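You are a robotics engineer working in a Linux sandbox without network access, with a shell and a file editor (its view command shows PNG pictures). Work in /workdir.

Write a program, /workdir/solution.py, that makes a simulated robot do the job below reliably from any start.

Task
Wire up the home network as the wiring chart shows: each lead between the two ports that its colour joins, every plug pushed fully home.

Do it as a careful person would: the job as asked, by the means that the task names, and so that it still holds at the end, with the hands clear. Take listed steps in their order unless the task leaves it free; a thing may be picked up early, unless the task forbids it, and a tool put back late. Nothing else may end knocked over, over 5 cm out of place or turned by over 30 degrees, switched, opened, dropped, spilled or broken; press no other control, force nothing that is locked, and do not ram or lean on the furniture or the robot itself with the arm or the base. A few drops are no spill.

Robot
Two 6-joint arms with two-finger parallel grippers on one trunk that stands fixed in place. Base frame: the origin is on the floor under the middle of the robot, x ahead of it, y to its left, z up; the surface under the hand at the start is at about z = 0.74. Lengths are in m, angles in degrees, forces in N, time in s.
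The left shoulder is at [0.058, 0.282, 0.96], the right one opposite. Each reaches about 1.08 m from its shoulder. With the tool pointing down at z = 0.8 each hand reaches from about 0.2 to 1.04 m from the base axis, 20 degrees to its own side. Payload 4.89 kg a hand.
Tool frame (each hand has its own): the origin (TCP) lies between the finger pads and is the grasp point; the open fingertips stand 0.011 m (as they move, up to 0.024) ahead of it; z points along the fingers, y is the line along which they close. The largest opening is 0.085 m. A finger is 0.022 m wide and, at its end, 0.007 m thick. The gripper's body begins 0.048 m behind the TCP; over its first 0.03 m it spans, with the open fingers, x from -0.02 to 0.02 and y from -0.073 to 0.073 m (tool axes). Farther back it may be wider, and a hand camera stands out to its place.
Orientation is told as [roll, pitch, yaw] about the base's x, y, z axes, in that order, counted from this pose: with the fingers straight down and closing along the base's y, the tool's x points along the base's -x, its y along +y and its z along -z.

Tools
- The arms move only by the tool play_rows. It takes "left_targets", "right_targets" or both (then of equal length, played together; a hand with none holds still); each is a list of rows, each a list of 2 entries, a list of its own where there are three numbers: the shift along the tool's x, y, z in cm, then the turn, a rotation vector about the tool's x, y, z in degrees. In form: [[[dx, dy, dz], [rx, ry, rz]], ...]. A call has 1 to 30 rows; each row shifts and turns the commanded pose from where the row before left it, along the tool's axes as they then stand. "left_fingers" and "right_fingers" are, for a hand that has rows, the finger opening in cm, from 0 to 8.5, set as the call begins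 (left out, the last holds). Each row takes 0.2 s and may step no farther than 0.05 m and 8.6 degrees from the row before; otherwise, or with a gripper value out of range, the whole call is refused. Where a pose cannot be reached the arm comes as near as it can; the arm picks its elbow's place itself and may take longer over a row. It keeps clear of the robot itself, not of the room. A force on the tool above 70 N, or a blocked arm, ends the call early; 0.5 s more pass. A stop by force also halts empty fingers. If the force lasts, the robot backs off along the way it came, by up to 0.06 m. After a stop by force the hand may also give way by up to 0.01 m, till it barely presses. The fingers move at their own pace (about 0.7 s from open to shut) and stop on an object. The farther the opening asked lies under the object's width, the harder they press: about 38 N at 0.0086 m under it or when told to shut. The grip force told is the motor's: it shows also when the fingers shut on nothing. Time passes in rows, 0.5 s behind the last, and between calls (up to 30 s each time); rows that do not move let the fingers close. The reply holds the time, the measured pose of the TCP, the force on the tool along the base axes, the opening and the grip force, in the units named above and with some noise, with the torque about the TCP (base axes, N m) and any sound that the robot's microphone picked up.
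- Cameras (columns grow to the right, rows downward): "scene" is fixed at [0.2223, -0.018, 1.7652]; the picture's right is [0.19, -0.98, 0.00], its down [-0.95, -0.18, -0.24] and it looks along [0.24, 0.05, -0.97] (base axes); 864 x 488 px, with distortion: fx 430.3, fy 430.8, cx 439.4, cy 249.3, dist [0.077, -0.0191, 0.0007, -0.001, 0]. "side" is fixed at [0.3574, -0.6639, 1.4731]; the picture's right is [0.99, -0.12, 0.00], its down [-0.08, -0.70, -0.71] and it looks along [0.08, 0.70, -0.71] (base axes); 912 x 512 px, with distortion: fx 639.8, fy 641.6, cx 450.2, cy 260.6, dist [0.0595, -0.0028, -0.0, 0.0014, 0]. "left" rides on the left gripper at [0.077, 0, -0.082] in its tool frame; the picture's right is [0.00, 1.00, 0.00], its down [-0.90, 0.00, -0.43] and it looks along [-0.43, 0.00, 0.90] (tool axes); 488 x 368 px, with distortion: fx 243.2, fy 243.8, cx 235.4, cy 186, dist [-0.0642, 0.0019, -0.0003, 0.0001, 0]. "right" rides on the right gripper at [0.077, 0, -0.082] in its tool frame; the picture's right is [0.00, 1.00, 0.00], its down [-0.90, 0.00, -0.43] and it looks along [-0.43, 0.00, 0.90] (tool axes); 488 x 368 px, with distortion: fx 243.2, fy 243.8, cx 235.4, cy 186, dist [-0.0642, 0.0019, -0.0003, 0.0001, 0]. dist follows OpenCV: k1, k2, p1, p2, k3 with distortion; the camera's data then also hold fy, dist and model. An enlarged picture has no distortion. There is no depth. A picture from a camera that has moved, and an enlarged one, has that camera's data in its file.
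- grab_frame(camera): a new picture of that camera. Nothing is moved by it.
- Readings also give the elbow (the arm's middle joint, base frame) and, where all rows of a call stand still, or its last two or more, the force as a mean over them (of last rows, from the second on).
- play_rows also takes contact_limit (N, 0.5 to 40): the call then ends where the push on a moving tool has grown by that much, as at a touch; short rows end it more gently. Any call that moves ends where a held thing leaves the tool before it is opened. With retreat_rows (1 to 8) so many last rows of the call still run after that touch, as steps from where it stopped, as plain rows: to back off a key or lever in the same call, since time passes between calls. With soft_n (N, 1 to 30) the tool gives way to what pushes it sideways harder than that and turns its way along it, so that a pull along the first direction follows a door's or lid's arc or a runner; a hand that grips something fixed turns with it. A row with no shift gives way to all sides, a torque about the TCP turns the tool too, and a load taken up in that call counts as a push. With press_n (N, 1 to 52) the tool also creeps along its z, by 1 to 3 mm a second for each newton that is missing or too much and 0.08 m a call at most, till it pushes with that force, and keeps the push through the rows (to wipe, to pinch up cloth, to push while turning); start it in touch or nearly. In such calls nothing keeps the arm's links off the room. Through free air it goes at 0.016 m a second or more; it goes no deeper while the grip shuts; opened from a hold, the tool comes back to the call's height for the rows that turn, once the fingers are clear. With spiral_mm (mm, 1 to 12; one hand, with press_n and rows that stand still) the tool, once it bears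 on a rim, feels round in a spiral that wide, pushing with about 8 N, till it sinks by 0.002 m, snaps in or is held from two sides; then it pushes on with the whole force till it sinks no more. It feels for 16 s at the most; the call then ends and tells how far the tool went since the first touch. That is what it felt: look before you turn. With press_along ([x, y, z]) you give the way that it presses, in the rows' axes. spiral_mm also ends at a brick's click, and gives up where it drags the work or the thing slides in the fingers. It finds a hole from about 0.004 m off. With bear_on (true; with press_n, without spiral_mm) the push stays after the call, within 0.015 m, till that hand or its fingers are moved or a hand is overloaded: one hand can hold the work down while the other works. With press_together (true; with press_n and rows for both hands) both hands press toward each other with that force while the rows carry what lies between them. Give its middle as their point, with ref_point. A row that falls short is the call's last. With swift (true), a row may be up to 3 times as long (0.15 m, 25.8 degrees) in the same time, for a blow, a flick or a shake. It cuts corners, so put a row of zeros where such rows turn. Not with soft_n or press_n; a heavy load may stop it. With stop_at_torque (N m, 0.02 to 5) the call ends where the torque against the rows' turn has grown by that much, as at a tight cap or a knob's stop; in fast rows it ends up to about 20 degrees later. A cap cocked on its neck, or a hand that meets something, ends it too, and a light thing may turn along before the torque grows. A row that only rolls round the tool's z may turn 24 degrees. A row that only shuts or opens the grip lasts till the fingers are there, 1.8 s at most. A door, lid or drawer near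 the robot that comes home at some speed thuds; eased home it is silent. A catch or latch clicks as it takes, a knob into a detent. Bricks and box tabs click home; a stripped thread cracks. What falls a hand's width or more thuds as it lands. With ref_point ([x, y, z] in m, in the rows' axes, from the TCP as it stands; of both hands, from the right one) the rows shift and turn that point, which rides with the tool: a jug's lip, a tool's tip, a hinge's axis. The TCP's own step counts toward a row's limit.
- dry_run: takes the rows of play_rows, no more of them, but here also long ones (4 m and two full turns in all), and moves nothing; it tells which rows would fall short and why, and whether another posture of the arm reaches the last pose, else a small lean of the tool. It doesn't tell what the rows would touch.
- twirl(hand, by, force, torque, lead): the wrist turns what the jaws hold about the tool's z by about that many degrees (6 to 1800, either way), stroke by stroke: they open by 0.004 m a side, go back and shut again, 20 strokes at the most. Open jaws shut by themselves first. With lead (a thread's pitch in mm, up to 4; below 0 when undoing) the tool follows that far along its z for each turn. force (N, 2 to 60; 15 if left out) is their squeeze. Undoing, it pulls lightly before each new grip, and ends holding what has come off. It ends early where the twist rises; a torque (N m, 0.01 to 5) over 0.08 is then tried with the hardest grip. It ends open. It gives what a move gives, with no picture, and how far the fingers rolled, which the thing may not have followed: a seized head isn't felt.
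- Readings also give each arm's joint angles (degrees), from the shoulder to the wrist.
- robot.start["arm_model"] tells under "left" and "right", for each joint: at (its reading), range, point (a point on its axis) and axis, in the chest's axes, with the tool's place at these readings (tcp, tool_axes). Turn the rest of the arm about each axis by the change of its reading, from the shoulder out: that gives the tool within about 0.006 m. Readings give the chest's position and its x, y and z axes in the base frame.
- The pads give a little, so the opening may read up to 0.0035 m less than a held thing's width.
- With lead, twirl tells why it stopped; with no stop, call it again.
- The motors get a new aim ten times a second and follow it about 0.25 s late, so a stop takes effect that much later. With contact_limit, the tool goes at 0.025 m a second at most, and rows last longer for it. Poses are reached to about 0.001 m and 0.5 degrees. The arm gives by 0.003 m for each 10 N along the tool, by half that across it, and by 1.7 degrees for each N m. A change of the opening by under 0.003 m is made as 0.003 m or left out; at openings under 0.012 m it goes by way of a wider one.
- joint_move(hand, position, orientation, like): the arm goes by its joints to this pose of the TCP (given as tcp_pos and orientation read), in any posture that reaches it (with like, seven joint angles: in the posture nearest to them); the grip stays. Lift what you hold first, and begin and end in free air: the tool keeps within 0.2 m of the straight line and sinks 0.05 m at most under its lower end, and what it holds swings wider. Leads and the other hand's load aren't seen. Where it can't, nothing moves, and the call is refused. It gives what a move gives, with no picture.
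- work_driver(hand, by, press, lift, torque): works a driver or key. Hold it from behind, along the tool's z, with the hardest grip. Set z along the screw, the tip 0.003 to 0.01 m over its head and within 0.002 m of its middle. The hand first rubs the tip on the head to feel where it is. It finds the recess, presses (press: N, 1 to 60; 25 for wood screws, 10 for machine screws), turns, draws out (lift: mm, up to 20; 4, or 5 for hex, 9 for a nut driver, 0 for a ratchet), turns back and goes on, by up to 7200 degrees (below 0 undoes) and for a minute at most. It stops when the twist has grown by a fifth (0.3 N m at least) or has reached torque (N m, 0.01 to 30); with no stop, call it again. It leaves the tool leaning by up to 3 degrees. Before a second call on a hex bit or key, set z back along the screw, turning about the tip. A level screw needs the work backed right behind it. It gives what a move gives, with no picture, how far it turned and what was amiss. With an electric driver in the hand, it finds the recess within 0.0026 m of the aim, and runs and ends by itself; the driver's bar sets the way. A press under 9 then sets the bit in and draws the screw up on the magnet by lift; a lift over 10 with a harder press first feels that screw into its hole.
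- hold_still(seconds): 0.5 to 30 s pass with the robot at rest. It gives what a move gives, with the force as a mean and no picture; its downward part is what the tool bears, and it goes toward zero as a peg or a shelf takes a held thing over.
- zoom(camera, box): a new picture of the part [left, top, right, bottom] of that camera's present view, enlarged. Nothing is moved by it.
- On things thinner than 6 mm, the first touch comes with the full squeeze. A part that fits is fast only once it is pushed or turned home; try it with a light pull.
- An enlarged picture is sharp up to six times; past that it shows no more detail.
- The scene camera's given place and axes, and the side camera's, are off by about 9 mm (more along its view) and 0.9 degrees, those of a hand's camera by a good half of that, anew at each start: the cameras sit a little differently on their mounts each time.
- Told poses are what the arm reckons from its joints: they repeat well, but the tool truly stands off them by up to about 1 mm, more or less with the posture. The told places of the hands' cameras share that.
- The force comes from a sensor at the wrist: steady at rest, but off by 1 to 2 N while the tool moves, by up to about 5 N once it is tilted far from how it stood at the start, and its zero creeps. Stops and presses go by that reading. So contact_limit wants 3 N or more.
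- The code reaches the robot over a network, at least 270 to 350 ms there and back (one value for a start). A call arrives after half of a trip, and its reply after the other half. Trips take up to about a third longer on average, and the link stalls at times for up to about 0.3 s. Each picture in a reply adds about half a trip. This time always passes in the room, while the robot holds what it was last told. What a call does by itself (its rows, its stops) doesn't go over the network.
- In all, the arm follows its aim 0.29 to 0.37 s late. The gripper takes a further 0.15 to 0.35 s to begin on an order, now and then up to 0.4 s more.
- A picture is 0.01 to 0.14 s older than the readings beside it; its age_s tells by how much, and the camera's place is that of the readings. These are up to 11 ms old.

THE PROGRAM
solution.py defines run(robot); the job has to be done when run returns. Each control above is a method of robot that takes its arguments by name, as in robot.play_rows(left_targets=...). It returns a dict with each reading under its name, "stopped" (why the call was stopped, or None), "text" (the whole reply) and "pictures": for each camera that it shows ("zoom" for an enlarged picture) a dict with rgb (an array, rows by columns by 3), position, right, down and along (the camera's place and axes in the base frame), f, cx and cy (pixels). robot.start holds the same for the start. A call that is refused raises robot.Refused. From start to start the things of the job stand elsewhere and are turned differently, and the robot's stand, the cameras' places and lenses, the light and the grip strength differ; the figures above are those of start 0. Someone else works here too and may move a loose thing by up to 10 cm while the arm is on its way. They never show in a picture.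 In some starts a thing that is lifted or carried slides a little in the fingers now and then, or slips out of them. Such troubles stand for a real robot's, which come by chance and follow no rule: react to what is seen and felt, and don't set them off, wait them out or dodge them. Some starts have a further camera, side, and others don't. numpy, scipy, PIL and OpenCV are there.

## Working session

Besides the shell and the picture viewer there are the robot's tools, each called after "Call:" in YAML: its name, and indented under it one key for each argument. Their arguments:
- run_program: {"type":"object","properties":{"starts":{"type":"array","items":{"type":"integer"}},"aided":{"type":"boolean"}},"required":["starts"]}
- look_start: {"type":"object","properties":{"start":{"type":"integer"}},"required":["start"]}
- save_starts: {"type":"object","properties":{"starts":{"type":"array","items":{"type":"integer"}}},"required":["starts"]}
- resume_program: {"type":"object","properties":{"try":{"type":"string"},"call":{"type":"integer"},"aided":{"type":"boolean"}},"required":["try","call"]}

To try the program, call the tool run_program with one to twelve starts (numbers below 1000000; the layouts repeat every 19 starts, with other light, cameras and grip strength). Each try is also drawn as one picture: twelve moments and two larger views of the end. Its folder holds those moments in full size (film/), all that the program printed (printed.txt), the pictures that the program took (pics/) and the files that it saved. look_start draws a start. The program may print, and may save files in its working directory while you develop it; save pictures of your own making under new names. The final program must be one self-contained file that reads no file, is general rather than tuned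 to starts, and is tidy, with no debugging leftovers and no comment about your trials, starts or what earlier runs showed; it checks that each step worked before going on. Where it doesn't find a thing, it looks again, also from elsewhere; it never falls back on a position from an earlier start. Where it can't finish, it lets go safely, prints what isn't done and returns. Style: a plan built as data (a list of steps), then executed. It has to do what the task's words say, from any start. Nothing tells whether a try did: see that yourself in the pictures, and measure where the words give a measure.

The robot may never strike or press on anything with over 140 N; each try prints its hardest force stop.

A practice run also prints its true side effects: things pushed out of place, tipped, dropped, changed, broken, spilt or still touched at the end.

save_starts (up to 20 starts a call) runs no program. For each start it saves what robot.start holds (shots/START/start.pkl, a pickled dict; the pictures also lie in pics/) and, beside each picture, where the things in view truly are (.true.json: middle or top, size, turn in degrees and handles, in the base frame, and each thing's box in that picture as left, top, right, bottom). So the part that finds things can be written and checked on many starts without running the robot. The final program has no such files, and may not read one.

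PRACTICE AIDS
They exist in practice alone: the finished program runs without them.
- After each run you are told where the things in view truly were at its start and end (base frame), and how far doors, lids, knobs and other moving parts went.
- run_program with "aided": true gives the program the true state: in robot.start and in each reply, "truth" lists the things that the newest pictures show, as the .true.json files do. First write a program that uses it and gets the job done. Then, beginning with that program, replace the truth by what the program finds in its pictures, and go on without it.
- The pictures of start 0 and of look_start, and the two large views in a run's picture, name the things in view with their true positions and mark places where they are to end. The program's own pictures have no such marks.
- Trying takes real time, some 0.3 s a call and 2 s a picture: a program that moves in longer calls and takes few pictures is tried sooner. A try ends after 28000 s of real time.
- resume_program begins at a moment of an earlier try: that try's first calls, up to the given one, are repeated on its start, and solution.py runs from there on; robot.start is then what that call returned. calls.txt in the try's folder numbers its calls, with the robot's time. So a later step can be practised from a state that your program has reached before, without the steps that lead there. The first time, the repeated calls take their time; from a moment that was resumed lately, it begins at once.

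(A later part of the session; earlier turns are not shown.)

```bash
cd /workdir; cat src/60_job.py
```

```text
# ---------------------------------------------------------------- the job

SEARCH_VIEWS = ((0.57, 0.2, 1.29), (0.5, 0.17, 1.31), (0.63, 0.17, 1.25), (0.54, 0.25, 1.31))
CALIBRATION_VIEWS = ((30.0, 0.0, 0.27), (55.0, -30.0, 0.26), (55.0, 0.0, 0.24), (55.0, 30.0, 0.26))
TRIES = 12
MOVES = 12
ROOM = 0.072
SURE_SCORE = 0.62
ROLL = 55.0
HOME_GAPS = (0.0009, 0.0012)


class Job:
    """What is known of the workplace, and the steps that a plan can name."""

    def __init__(self, robot):
        self.hands = {side: Hand(robot, side) for side in ("left", "right")}
        self.hand = None
        self.seated, self.pushed_at, self.replugged = set(), set(), []
        self.view = self.table = None
        self.attempt, self.pushes, self.rolls = 0, 0, 0
        self.ruled_out, self.moves, self.tried_at = [], [], []

    def use(self, hand):
        """Let one hand work, with the other one out of its way."""
        if self.hand is not hand:
            self.stand_clear()
            self.hand = hand
            hand.travel(*self.doorway(hand))
        return hand

    @staticmethod
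    def doorway(hand):
        """The pose by which a hand comes to the table and leaves it."""
        return np.array([0.38, hand.sign * 0.64, 1.22]), [0.0, 0.0, hand.sign * 20.0]

    def park(self, hand):
        if hand.rack is not None:
            rise(hand, height=CLEAR_HEIGHT)
            hand.travel(hand.rack.world([-0.17, hand.sign * 0.2, 0.36]), [0.0, 0.0, 0.0])
        hand.travel(*self.doorway(hand))
        hand.go(np.array([-0.02, hand.sign * 0.82, 1.22]), [0.0, 0.0, hand.sign * 80.0])

    def find_devices(self):
        """Look for the row of devices from above, from other places at each new attempt; both hands have to agree."""
        ahead, aside, height = SEARCH_VIEWS[self.attempt % len(SEARCH_VIEWS)]
        racks = []
        for hand in self.hands.values():
            hand.go(np.array([ahead, hand.sign * aside, height]), [0.0, 0.0, 0.0], settle=2)
            racks.append(find_rack(hand.look(np.array([ahead + 0.07, hand.sign * 0.08, 0.8]), 1.2).without_fingers()))
        if any(rack is None for rack in racks) or np.linalg.norm(racks[0].origin - racks[1].origin) > 0.05:
            raise Setback("the devices were not found")
        for hand in self.hands.values():
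            self.park(hand)
            hand.rack = Rack((racks[0].origin + racks[1].origin) / 2, (racks[0].yaw + racks[1].yaw) / 2)

    def calibrate_camera(self, side):
        """Calibrate a hand's camera on the ports, from other places at each new attempt."""
        hand, aside = self.use(self.hands[side]), (0.0, 0.03, 0.06, -0.02)[self.attempt % 4]
        rack, shots, places = hand.rack, [], [0.19 - aside, -0.03 + aside]
        hand.travel(rack.world([-0.15, hand.sign * 0.2, 0.3]), [0.0, 0.0, rack.yaw])
        for tilt, yaw, distance in CALIBRATION_VIEWS:
            for place in places:
                target = rack.world([0.0, hand.sign * place, PORT_HEIGHT])
                hand.go(*view_pose(target, distance, tilt, rack.yaw + hand.sign * yaw), settle=2)
                shots.append(hand.look(target, 1.7).remounted(-hand.mount))
            places.reverse()
        hand.go(rack.world([-0.17, hand.sign * 0.1, 0.3]), [0.0, 0.0, rack.yaw], settle=1)
        mount, rack, agreeing = calibrate(shots, rack)
        if agreeing < 25 or abs(rack.origin[2] - TABLE_Z) > 0.006:
            raise Setback("the views of the ports do not agree")
        for other in self.hands.values():
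            if not other.mount.any():
                other.rack = rack
        hand.mount = mount
        table = rack.world([-0.17, 0.0, 0.0])
        hand.white = np.median(hand.look(table, 1.5).rgb.reshape(-1, 3), axis=0)
        hand.white /= hand.white.mean()

    def survey(self):
        """Look over the table before the devices, from another place at each new attempt."""
        hand, rack, aside = self.hand, self.hand.rack, (0.0, 0.12, -0.06)[self.attempt % 3]
        rise(hand, height=CLEAR_HEIGHT)
        if not hand.travel(rack.world([-0.19, hand.sign * (0.04 + aside), 0.47]), [0.0, 2.0, rack.yaw], fingers=0.03, settle=2):
            raise Setback("the hand did not get over the table")
        shots = [hand.look(rack.world([x, y, 0.0]), 2.5) for x in (-0.09, -0.28) for y in (0.2, -0.2)]
        self.view = top_view(shots, hand.white, rack.world([-0.18, 0.0, 0.007]), rack.yaw, (0.44, 0.92))
        x, y, _ = np.moveaxis(rack.local(self.view.grid), -1, 0)
        beside = np.abs(y) > RACK_HALF_LENGTH
        table = table_top(self.view.rgb, self.view.seen, ~beside & (x > -0.03), hand.white, CELL)
        self.table = np.where(beside, table, np.logical_or.accumulate(table[::-1])[::-1] & (x < 0.002))
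        eye = rack.local(shots[0].origin)
        scale = (eye[2] - PORT_HEIGHT) / (eye[2] - 0.007)
        for colour, like in self.view.like.items():
            for name in self.seated.intersection(CHART[colour]):
                like[(eye[0] + scale * (x - eye[0]) > -0.04) & (np.abs(eye[1] + scale * (y - eye[1]) - PORTS[name][0]) < 0.013)] = 0.0

    def loose_plugs(self, colour):
        """The plugs of a lead that the last survey shows on the table; doubtful ones only if there are no others."""
        plugs = match_plugs(colour, self.view.like[colour], self.view.grid, self.hand.rack.yaw, self.table)
        plugs = [plug for plug in plugs if not self.is_ruled_out(plug)] or plugs
        return [plug for plug in plugs if plug is plugs[0] or plug.score > max(0.55, plugs[0].score - 0.4)][:len(self.open_ports(colour))]

    def is_ruled_out(self, plug):
        return any(np.linalg.norm(plug.middle - spot) < 0.015 for spot in self.ruled_out)

    def open_ports(self, colour):
        return [name for name in CHART[colour] if name not in self.seated]

    def clearance(self, plug):
        return -self.hand.rack.local(plug.middle)[0]

    def reach(self, hand, plug=None, name=None):
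        """The least slack that a hand has at a plug and at a port."""
        poses = []
        if plug is not None:
            poses.append(grasp_pose(hand, plug)[:2])
        if name is not None:
            poses.append((hand.rack.port(name) + GRIP_HEIGHT * UP, [0.0, 0.0, hand.rack.yaw]))
        return min(hand.slack(spot, angles) for pos, angles in poses for spot in (pos, over(hand, pos)))

    def choose_plug(self, colour, name):
        """The loose plug for a port: a sure one of its kind; a near one with room to grip it, or else the outer one."""
        self.survey()
        plugs, rack = self.loose_plugs(colour), self.hand.rack
        if not plugs:
            raise Setback("no loose plug was seen")

        def cost(plug):
            cramped = not has_room(rack, self.seated, *grasp_pose(self.hand, plug))
            way = -self.clearance(plug) if cramped else np.linalg.norm(plug.pos - rack.port(name)) + 2.0 * self.clearance(plug)
            return plug.score < SURE_SCORE, plug.kind != PORTS[name][1], cramped, way
        return min(plugs, key=cost)

    def hand_for(self, plug=None, name=None):
        """Take the hand that best reaches a plug and a port, or else the plug; the working one if it does well."""
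        def merit(hand):
            both = self.reach(hand, plug, name)
            return both > 0.04 and hand is self.hand, max(both, 0.01), self.reach(hand, plug) if plug else both
        return self.use(max(self.hands.values(), key=merit))

    def clear_places(self, plug, path, name, near):
        """Places before the devices at which a hand could fetch a plug for a port: bare ones near a point first.

        The plug and a path of its cable don't count as in the way.
        """
        view, rack = self.view, self.hand.rack
        bare = (view.cables < 0.6).astype(np.uint8)
        for points, wide in ((plug.world([[0.008, 0.0, 0.0], [-BODY_LENGTH, 0.0, 0.0]]), 0.022), (path, 0.008)):
            cv2.polylines(bare, [view.pixels(points)[:, ::-1].astype(np.int32)], False, 1, round(wide / CELL))
        room = CELL * cv2.distanceTransform(bare & self.table, cv2.DIST_L2, 3)[::10, ::10].ravel()
        spots = view.grid[::10, ::10].reshape(-1, 3)
        order = np.argsort(np.linalg.norm(spots - near, axis=1) - 12.0 * np.minimum(room, 0.032))
        for spot in spots[order][room[order] > 0.0]:
            place = replace(plug, pos=spot, angles=np.array([0.0, 0.0, rack.yaw]))
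            if self.is_open(spot) and max(self.reach(hand, place, name) for hand in self.hands.values()) > 0.02:
                yield spot

    def on_table(self, point):
        return self.view.sample(self.table, point[None])[0]

    def is_open(self, point):
        """Whether a point is over the table before the devices, and far enough from them for the gripper."""
        x, y, _ = self.hand.rack.local(point)
        return x < -0.115 and abs(y) < 0.29 and self.on_table(point)

    def is_in_range(self, colour, point, length):
        """Whether a lead with a seated end has slack when it is held at a point, that far from its loose end."""
        anchors = [self.hand.rack.port(name) for name in self.seated.intersection(CHART[colour])]
        return all(np.linalg.norm(point - anchor) < LEAD_LENGTH - length - 0.08 for anchor in anchors)

    def drag(self, plug, _name):
        drag_out(self.hand, plug, max(ROOM, self.clearance(plug) + 0.015))

    def part(self, plug, name):
        """Slide a plug from what lies beside it, the way on which least is in the way; sideways only if it may roll."""
        _, angles, opening = grasp_pose(self.hand, plug)
        frame = turned([0.0, 0.0, plug.angles[2]])
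        turns = [20.0, -20.0, 160.0, -160.0] + ([85.0, -85.0] if plug.kind == "barrel" else [])
        ways = [way for way in heading(np.array(turns)) * [0.05, 0.04, 0.0] if self.is_open(plug.middle + frame @ way)]
        if ways:
            way = min(ways, key=lambda way: sum(len(crowding(plug.strands - share * way[:2], opening)) for share in (0.3, 0.6, 1.0)))
            slide(self.hand, plug, plug.middle + (plug.section[1] / 2 + FINGER_REACH) * UP, angles * UP, frame @ way)
        else:
            self.tug(plug, name)

    def holds(self, plug, length):
        """The holds on a plug's cable, about that far along it, that have not been tried yet; and the cable's path."""
        path = follow_cable(self.view, plug)
        return [hold for hold in cable_holds(self.hand, self.view, plug, path, self.seated, length)
                if self.on_table(hold.pos) and all(np.linalg.norm(hold.pos - spot) > 0.015 for spot in self.tried_at)], path

    def pulls(self, plug, name):
        """Holds on a plug's cable and poses to draw them to: first those that bring the plug to a clear place."""
        rack, (holds, path) = self.hand.rack, self.holds(plug, 0.05)
        for hold in holds[:6]:
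            near = hold.pos + max(0.0, 0.09 - hold.length) * heading(hold.away)
            for spot in self.clear_places(plug, path[:round(hold.length / CABLE_STEP) + 12], name, near):
                way = bearing(spot - plug.middle)
                pos, turn = spot + hold.length * heading(way), wrapped(way - hold.away)
                if np.linalg.norm(spot - plug.middle) > 0.06 and abs(turn) < 70.0 and self.is_in_range(plug.colour, pos, hold.length):
                    yield hold, pos, hold.angles + [0.0, 0.0, turn]
        for hold in holds:
            onward = rack.local(hold.pos + 0.08 * heading(hold.away))
            yield hold, rack.world(np.clip(onward, [-0.28, -0.25, 0.0], [-0.14, 0.25, 0.0])), hold.angles

    def draw(self, colour, pulls):
        """Make the first of these pulls at a lead's cable that ends in the open and within reach."""
        for hold, spot, angles in pulls:
            pos = over(self.hand, spot, FINGER_REACH + 0.018)
            if self.hand.slack(pos, angles) > 0.015 and self.is_open(pos):
                self.tried_at.append(hold.pos)
                tug(self.hand, colour, hold, pos, angles)
                return
        raise Setback("there is no way to draw the plug by its cable")

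    def tug(self, plug, name):
        """Draw a plug by its cable into the open."""
        self.draw(plug.colour, self.pulls(plug, name))

    def reel(self, colour, name):
        """Draw a lead's cable straight out from the port in which it is seated, so that its hidden end follows."""
        hand = self.hand_for(name=name)
        self.survey()
        port, yaw = over(hand, hand.rack.port(name), 0.007), hand.rack.yaw
        holds, _ = self.holds(Plug(colour, PORTS[name][1], port, np.array([0.0, 0.0, yaw])), 0.3)
        pulls = [(replace(hold, away=hold.away + 180.0), port - (hold.length - 0.02) * heading(yaw + turn), hold.angles)
                 for hold in holds for turn in (0.0, 25.0, -25.0)]
        self.draw(colour, [pull for pull in pulls if np.linalg.norm(pull[1] - pull[0].pos) > 0.08])

    def place_to_lay(self, plug, grip, name, roll):
        """The tool pose that lays a held plug near where it lay, turned no more than keeps the wrist off devices and trunk."""
        hand = self.hand
        for spot in self.clear_places(plug, follow_cable(self.view, plug)[:10], name, plug.middle):
            if self.is_in_range(plug.colour, spot, BODY_LENGTH / 2):
                for yaw in plug.angles[2] + np.array([0.0, 25.0, -25.0, 50.0, -50.0, 75.0, -75.0]):
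                    place = replace(plug, pos=spot + 0.01 * heading(yaw), angles=np.array([0.0, 0.0, yaw]))
                    pos, angles = laying_pose(hand, grip, place, roll)
                    wrist = pos + 0.24 * turned(angles)[:, 2]
                    slack = min(self.reach(hand, place), hand.slack(pos, angles), hand.slack(over(hand, pos), angles))
                    if hand.rack.local(wrist)[0] < -0.07 and wrist[0] > 0.24 and slack > 0.015:
                        return pos, angles
        raise Setback("there is no place to lay the plug")

    def lay_flat(self, plug, grip, name):
        """Roll a held plug that lay on its side: first away from the devices, then each way in turn.

        Its cable may turn it back, so from the second time on a lead with a seated end is straightened first.
        """
        rack, anchor = self.hand.rack, None
        ends = self.seated.intersection(CHART[plug.colour])
        if ends and self.rolls:
            anchor = rack.port(ends.pop()) - 0.04 * heading(rack.yaw)
            plug = replace(plug, angles=np.r_[plug.angles[:2], bearing(plug.middle - anchor)])
        roll = math.copysign(ROLL, wrapped(rack.yaw - plug.angles[2])) * (-1.0) ** (self.rolls - (anchor is not None))
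        self.rolls += 1
        put_down(self.hand, *self.place_to_lay(plug, grip, name, roll), anchor)

    def fetch(self, plug, name):
        """Pick up a plug and push it into its port; or else lay it down for a new grip."""
        hand = self.hand
        self.tried_at.append(plug.middle)
        grip = pick(hand, plug, self.seated)
        name = min(self.open_ports(plug.colour), key=lambda port: (PORTS[port][1] != grip.plug.kind, port != name))
        square = PORTS[name][1] == grip.plug.kind and abs(hand.width - BODIES[grip.plug.kind][1]) < 0.0009
        if square and self.reach(hand, name=name) > 0.005:
            self.pushed_at.add(name)
            self.pushes += 1
            if insert(hand, grip, name):
                self.seated.add(name)
                return
        if grip.plug.on_side:
            self.lay_flat(plug, grip, name)
            self.tried_at.pop()
        else:
            put_down(hand, *self.place_to_lay(plug, grip, name, 0.0))

    def moves_for(self, plug):
        """What can be done with a plug, the most promising first."""
        rack = self.hand.rack
        pos, angles, opening = grasp_pose(self.hand, plug)
        if plug.strands is None:
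            return [self.tug]
        if not has_room(rack, self.seated, pos, angles, opening):
            return [self.drag, self.tug] if has_room(rack, self.seated, *drag_pose(rack, plug), 0.0) else [self.tug]
        crowd = crowding(plug.strands, opening)
        crowded = len(crowd) > 20
        covered = crowded and max(crowd.min(), -crowd.max()) < plug.section[0] / 2
        if covered or plug.angles[1] > 25.0:
            return [self.tug, self.fetch]
        if crowded or any(np.linalg.norm(plug.middle - spot) < 0.005 for spot in self.tried_at):
            return [self.tug, self.fetch] if self.part in self.moves[-3:] else [self.part]
        return [self.fetch, self.tug]

    def advance(self, colour, name):
        """Bring a loose plug into its port, or to where it is easier to grip; no move is made three times running.

        A plug of the other kind is passed over once, since moving one end of a lead can roll the other on its side.
        """
        plug = self.choose_plug(colour, name)
        hand = self.hand_for(plug, name)
        if self.reach(hand, plug) > 0.005 and not self.is_ruled_out(plug):
            self.ruled_out.append(plug.middle)
            plug = examine(hand, plug)
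            if plug.kind != PORTS[name][1] and len(self.ruled_out) == 1 and len(self.open_ports(colour)) == 2:
                return
        self.ruled_out = []
        move = min(self.moves_for(plug), key=lambda move: self.moves[-2:] == [move, move])
        self.moves.append(move)
        move(plug, name)

    def next_to_clear(self, colour):
        """A loose plug that lies under a lead's ports, or one in its way out; and the clearance that it needs."""
        rack, found, goal = self.hand.rack, None, ROOM + 0.02
        plugs = [plug for lead in CHART for plug in self.loose_plugs(lead) if plug.score > SURE_SCORE and not self.is_ruled_out(plug)]
        for plug in sorted(plugs, key=self.clearance):
            aside = rack.local(plug.middle)[1]
            if found is not None:
                if self.clearance(plug) < goal + 0.02 and abs(aside - rack.local(found.middle)[1]) < 0.035:
                    found, goal = plug, goal + 0.035
            elif self.clearance(plug) < ROOM and min(abs(aside - PORTS[name][0]) for name in CHART[colour]) < 0.13:
                found = plug
        return found, goal

    def clear_ports(self, colour):
        """Draw loose plugs out from under a lead's ports, where they could not be gripped once those are filled."""
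        while len(self.moves) < MOVES // 2:
            self.survey()
            plug, goal = self.next_to_clear(colour)
            if plug is None:
                return
            hand = self.hand_for(plug)
            self.ruled_out.append(plug.middle)
            plug = examine(hand, plug)
            self.ruled_out.pop()
            self.moves.append(self.drag)
            if has_room(hand.rack, self.seated, *drag_pose(hand.rack, plug), 0.0):
                drag_out(hand, plug, goal)
            else:
                self.tug(plug, None)

    def secure(self, colour, name):
        """Look whether a port has its plug; push that again if it stands out, or else plug it in afresh.

        A plug that has been plugged in afresh twice is judged by the looser measure.
        """
        hand = self.hand_for(name=name)
        for look in range(3):
            plug, spent = plug_in_port(hand, colour, name), self.replugged.count(name) == 2
            if plug is None:
                self.seated.discard(name)
                self.pushed_at.discard(name)
                return False
            if name in self.seated and -hand.rack.local(plug.pos)[0] < HOME_GAPS[spent]:
                return True
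            self.seated.add(name)
            self.pushes += 1
            if look == 1 and not spent:
                self.replugged.append(name)
                plug_afresh(hand, plug, name)
            else:
                press_again(hand, plug, name)
        raise Setback("the plug does not go home")

    def connect(self, colour, name):
        """See to it that a port has its plug fully home; a lead whose loose end is missed three times is reeled out."""
        while not (name in self.pushed_at and self.secure(colour, name)):
            if len(self.moves) >= MOVES:
                raise DeadEnd("the plug is not in yet")
            ends = self.seated.intersection(CHART[colour])
            if ends and len(self.ruled_out) > 2:
                self.ruled_out = []
                self.reel(colour, ends.pop())
            self.advance(colour, name)

    def connect_next(self, colour):
        """Connect one of a lead's open ports: one that was begun, or that for a USB plug, or else the nearer one.

        Taking a hooked lead to the farther port first would draw its other end into the hook.
        """
        rack, plugs = self.hand.rack, self.loose_plugs(colour)
        start = plugs[0].pos if plugs else rack.origin

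        def rank(name):
            return name not in self.pushed_at, PORTS[name][1] != "usb", np.linalg.norm(rack.port(name) - start)
        if self.open_ports(colour):
            self.connect(colour, min(self.open_ports(colour), key=rank))

    def let_go(self):
        """Set down what the working hand holds, away from the devices, and lift the hand clear."""
        hand = self.hand
        if hand is not None and hand.rack is not None:
            if THINNEST_CABLE < hand.width < 0.024 and hand.squeeze > 5.0:
                hand.shift(-max(0.0, 0.13 + hand.rack.local(hand.aim)[0]) * heading(hand.rack.yaw), step=0.005, contact_limit=6.0)
                lower(hand, off_table(hand, over(hand, hand.aim, 0.0), hand.aim_angles, 0.03, 0.003), hand.aim_angles)
            rise(hand, hand.width + 0.012 if hand.squeeze > 5.0 else None)

    def stand_clear(self):
        if self.hand is not None:
            self.park(self.hand)

    def hindrance(self, colour, points):
        """How much a seated lead is likely to be in the way at these points of another, most of all near the devices."""
        rack = self.hand.rack
        ports, out = np.array([rack.port(name) for name in CHART[colour]]), -heading(rack.yaw)
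        sag = math.sqrt(LEAD_LENGTH ** 2 - np.sum((ports[0] - ports[1]) ** 2)) / 2
        hull = cv2.convexHull(np.float32([*ports, *(ports + 0.08 * out), ports.mean(axis=0) + (sag + 0.02) * out])[:, :2].copy())
        inside = np.array([cv2.pointPolygonTest(hull, tuple(point[:2]), True) for point in points])
        depth = rack.local(points)[:, 0]
        return np.mean(ramp(inside, -0.04, 0.02) + ramp(depth, -0.12, -0.02) * (0.5 + 3.5 * ramp(inside, -0.13, -0.02)) + 0.1 * depth)

    def wiring_plan(self):
        """The steps of the wiring: the leads in the order in which they least cover each other."""
        ends = {colour: [np.r_[[plug.middle] * 4, follow_cable(self.view, plug)[:40:5]] for plug in self.loose_plugs(colour)]
                for colour in CHART}
        costs = {(first, later): sum(self.hindrance(first, end) for end in ends[later]) for first, later in permutations(CHART, 2)}
        order = min(permutations(CHART), key=lambda order: sum(costs[pair] for pair in combinations(order, 2)))
        return [(step, colour) for colour in order for step in ("clear_ports", "connect_next", "connect_next")]

    def carry_out(self, step, *arguments):
        """Do one step, trying again after a setback; tell whether it got done."""
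        self.ruled_out, self.moves, self.tried_at, self.rolls = [], [], [], 0
        for self.attempt in range(TRIES):
            try:
                getattr(self, step)(*arguments)
                return True
            except Setback as setback:
                print(f"{step} {', '.join(arguments)}: {setback}")
                with suppress(Setback):
                    self.let_go()
                if isinstance(setback, DeadEnd):
                    break
        return False

    def execute(self, plan):
        """Go through a plan; give the steps that were not done."""
        return [step for step in plan if not self.carry_out(*step)]


SETUP_PLAN = [("find_devices",), ("calibrate_camera", "right"), ("calibrate_camera", "left"), ("survey",)]
CHECK_PLAN = sorted((("connect", colour, name) for colour in CHART for name in CHART[colour]), key=lambda step: -PORTS[step[2]][0])


def run(robot):
    job = Job(robot)
    undone = CHECK_PLAN
    if not any(job.execute([step]) for step in SETUP_PLAN):
        job.execute(job.wiring_plan())
        for _ in range(3):
            pushes = job.pushes
            undone = job.execute(CHECK_PLAN)
            if job.pushes == pushes:
                break
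    job.execute([("stand_clear",)])
    for _, colour, name in undone:
        print(f"Not done: the {colour} lead is not home in {name}.")
    if not undone:
        print("All five leads are wired as the chart shows.")
```

```bash
cd /workdir; ls runs | tail -30; cat dev/build.sh; sed -n 1,175p runs/052*113*/calls.txt 2>/dev/null | cut -c1-200
```

```text
046_start84
046_start86
046_start88
046_start91
046_start94
047_start150
048_start115
049_start115
050_start115
051_start115
052_start100
052_start101
052_start103
052_start105
052_start107
052_start110
052_start113
052_start121
052_start123
052_start134
052_start169
052_start99
053_start169
054_start115
055_start115
056_start169
057_start110
058_start113
059_start113
060_start113
#!/bin/bash
cd /workdir; cat src/*.py "$@" > solution.py; python -m py_compile solution.py && echo built $(wc -l < solution.py)
1 2.9 s play_rows
2 3.2 s zoom
3 6.6 s play_rows
4 6.9 s zoom
5 11.3 s play_rows
6 14.7 s play_rows
7 18.3 s play_rows
8 21.4 s play_rows
9 25.5 s play_rows
10 29.4 s play_rows
11 31.6 s play_rows
12 32.0 s zoom
13 35.6 s play_rows
14 35.9 s zoom
15 38.9 s play_rows
16 39.2 s zoom
17 42.0 s play_rows
18 42.4 s zoom
19 44.7 s play_rows
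20 45.0 s zoom
21 47.8 s play_rows
22 48.1 s zoom
23 50.5 s play_rows
24 50.8 s zoom
25 53.7 s play_rows
26 54.0 s zoom
27 57.0 s play_rows
28 58.5 s zoom
29 60.3 s play_rows
30 63.9 s play_rows
31 67.9 s play_rows
32 71.3 s play_rows
33 74.6 s play_rows
34 76.8 s play_rows
35 77.1 s zoom
36 79.9 s play_rows
37 80.2 s zoom
38 83.2 s play_rows
39 83.5 s zoom
40 86.3 s play_rows
41 86.6 s zoom
42 89.0 s play_rows
43 89.3 s zoom
44 92.1 s play_rows
45 92.4 s zoom
46 94.7 s play_rows
47 95.1 s zoom
48 97.8 s play_rows
49 98.2 s zoom
50 101.1 s play_rows
51 102.9 s zoom
52 105.4 s play_rows
53 105.8 s zoom
54 106.3 s zoom
55 106.8 s zoom
56 107.3 s zoom
57 118.7 s play_rows
58 119.1 s zoom
59 119.6 s zoom
60 120.1 s zoom
61 120.6 s zoom
62 130.7 s play_rows
63 131.1 s zoom
64 131.6 s zoom
65 132.1 s zoom
66 132.6 s zoom
67 138.4 s play_rows
68 138.7 s zoom
69 140.5 s play_rows
70 140.8 s zoom
71 146.4 s play_rows
72 150.6 s play_rows
73 153.7 s play_rows
74 154.8 s play_rows
75 160.8 s play_rows
76 165.3 s play_rows
77 173.3 s play_rows
78 176.1 s play_rows
79 176.4 s zoom
80 176.9 s zoom
81 177.5 s zoom
82 178.0 s zoom
83 184.0 s play_rows
84 184.4 s zoom
85 186.1 s play_rows
86 186.4 s zoom
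87 189.5 s play_rows
88 193.7 s play_rows
89 196.6 s play_rows
90 197.8 s play_rows
91 203.9 s play_rows
92 208.3 s play_rows
93 216.2 s play_rows
94 220.8 s play_rows
95 221.2 s zoom
96 221.7 s zoom
97 222.2 s zoom
98 222.7 s zoom
99 228.7 s play_rows
100 229.0 s zoom
101 230.8 s play_rows
102 231.1 s zoom
103 233.9 s play_rows
104 238.7 s play_rows
105 240.4 s play_rows
106 240.8 s zoom
107 247.8 s play_rows
108 250.0 s play_rows
109 255.1 s play_rows
110 259.4 s play_rows
111 264.1 s play_rows
112 265.9 s play_rows
113 268.1 s play_rows
114 273.0 s play_rows
115 274.1 s play_rows
116 282.1 s play_rows
117 286.7 s play_rows
118 287.0 s zoom
119 287.6 s zoom
120 288.1 s zoom
121 288.6 s zoom
122 295.1 s play_rows
123 295.4 s zoom
124 297.2 s play_rows
125 297.5 s zoom
126 302.4 s play_rows
127 302.7 s zoom
128 304.5 s play_rows
129 304.9 s zoom
130 306.2 s play_rows
131 311.2 s play_rows
132 313.0 s play_rows
133 315.2 s play_rows
134 317.5 s play_rows
135 321.8 s play_rows
136 324.1 s play_rows
137 328.4 s play_rows
138 336.3 s play_rows
139 340.1 s play_rows
140 340.5 s zoom
141 341.0 s zoom
142 341.5 s zoom
143 342.1 s zoom
144 347.9 s play_rows
145 348.3 s zoom
146 350.1 s play_rows
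147 350.4 s zoom
148 353.7 s play_rows
149 358.5 s play_rows
150 360.2 s play_rows
151 360.6 s zoom
152 363.6 s play_rows
153 368.6 s play_rows
154 381.7 s play_rows
155 385.5 s play_rows
156 385.8 s zoom
157 387.8 s play_rows
158 389.2 s play_rows
159 390.3 s play_rows
160 392.1 s play_rows
161 393.2 s play_rows
162 397.9 s play_rows
163 399.6 s play_rows
164 401.4 s play_rows
165 403.2 s play_rows
166 404.9 s play_rows
167 406.1 s play_rows
168 408.3 s play_rows
169 411.7 s play_rows
170 413.7 s play_rows
171 414.0 s zoom
172 421.7 s play_rows
173 424.7 s play_rows
174 425.1 s zoom
175 425.6 s zoom
```

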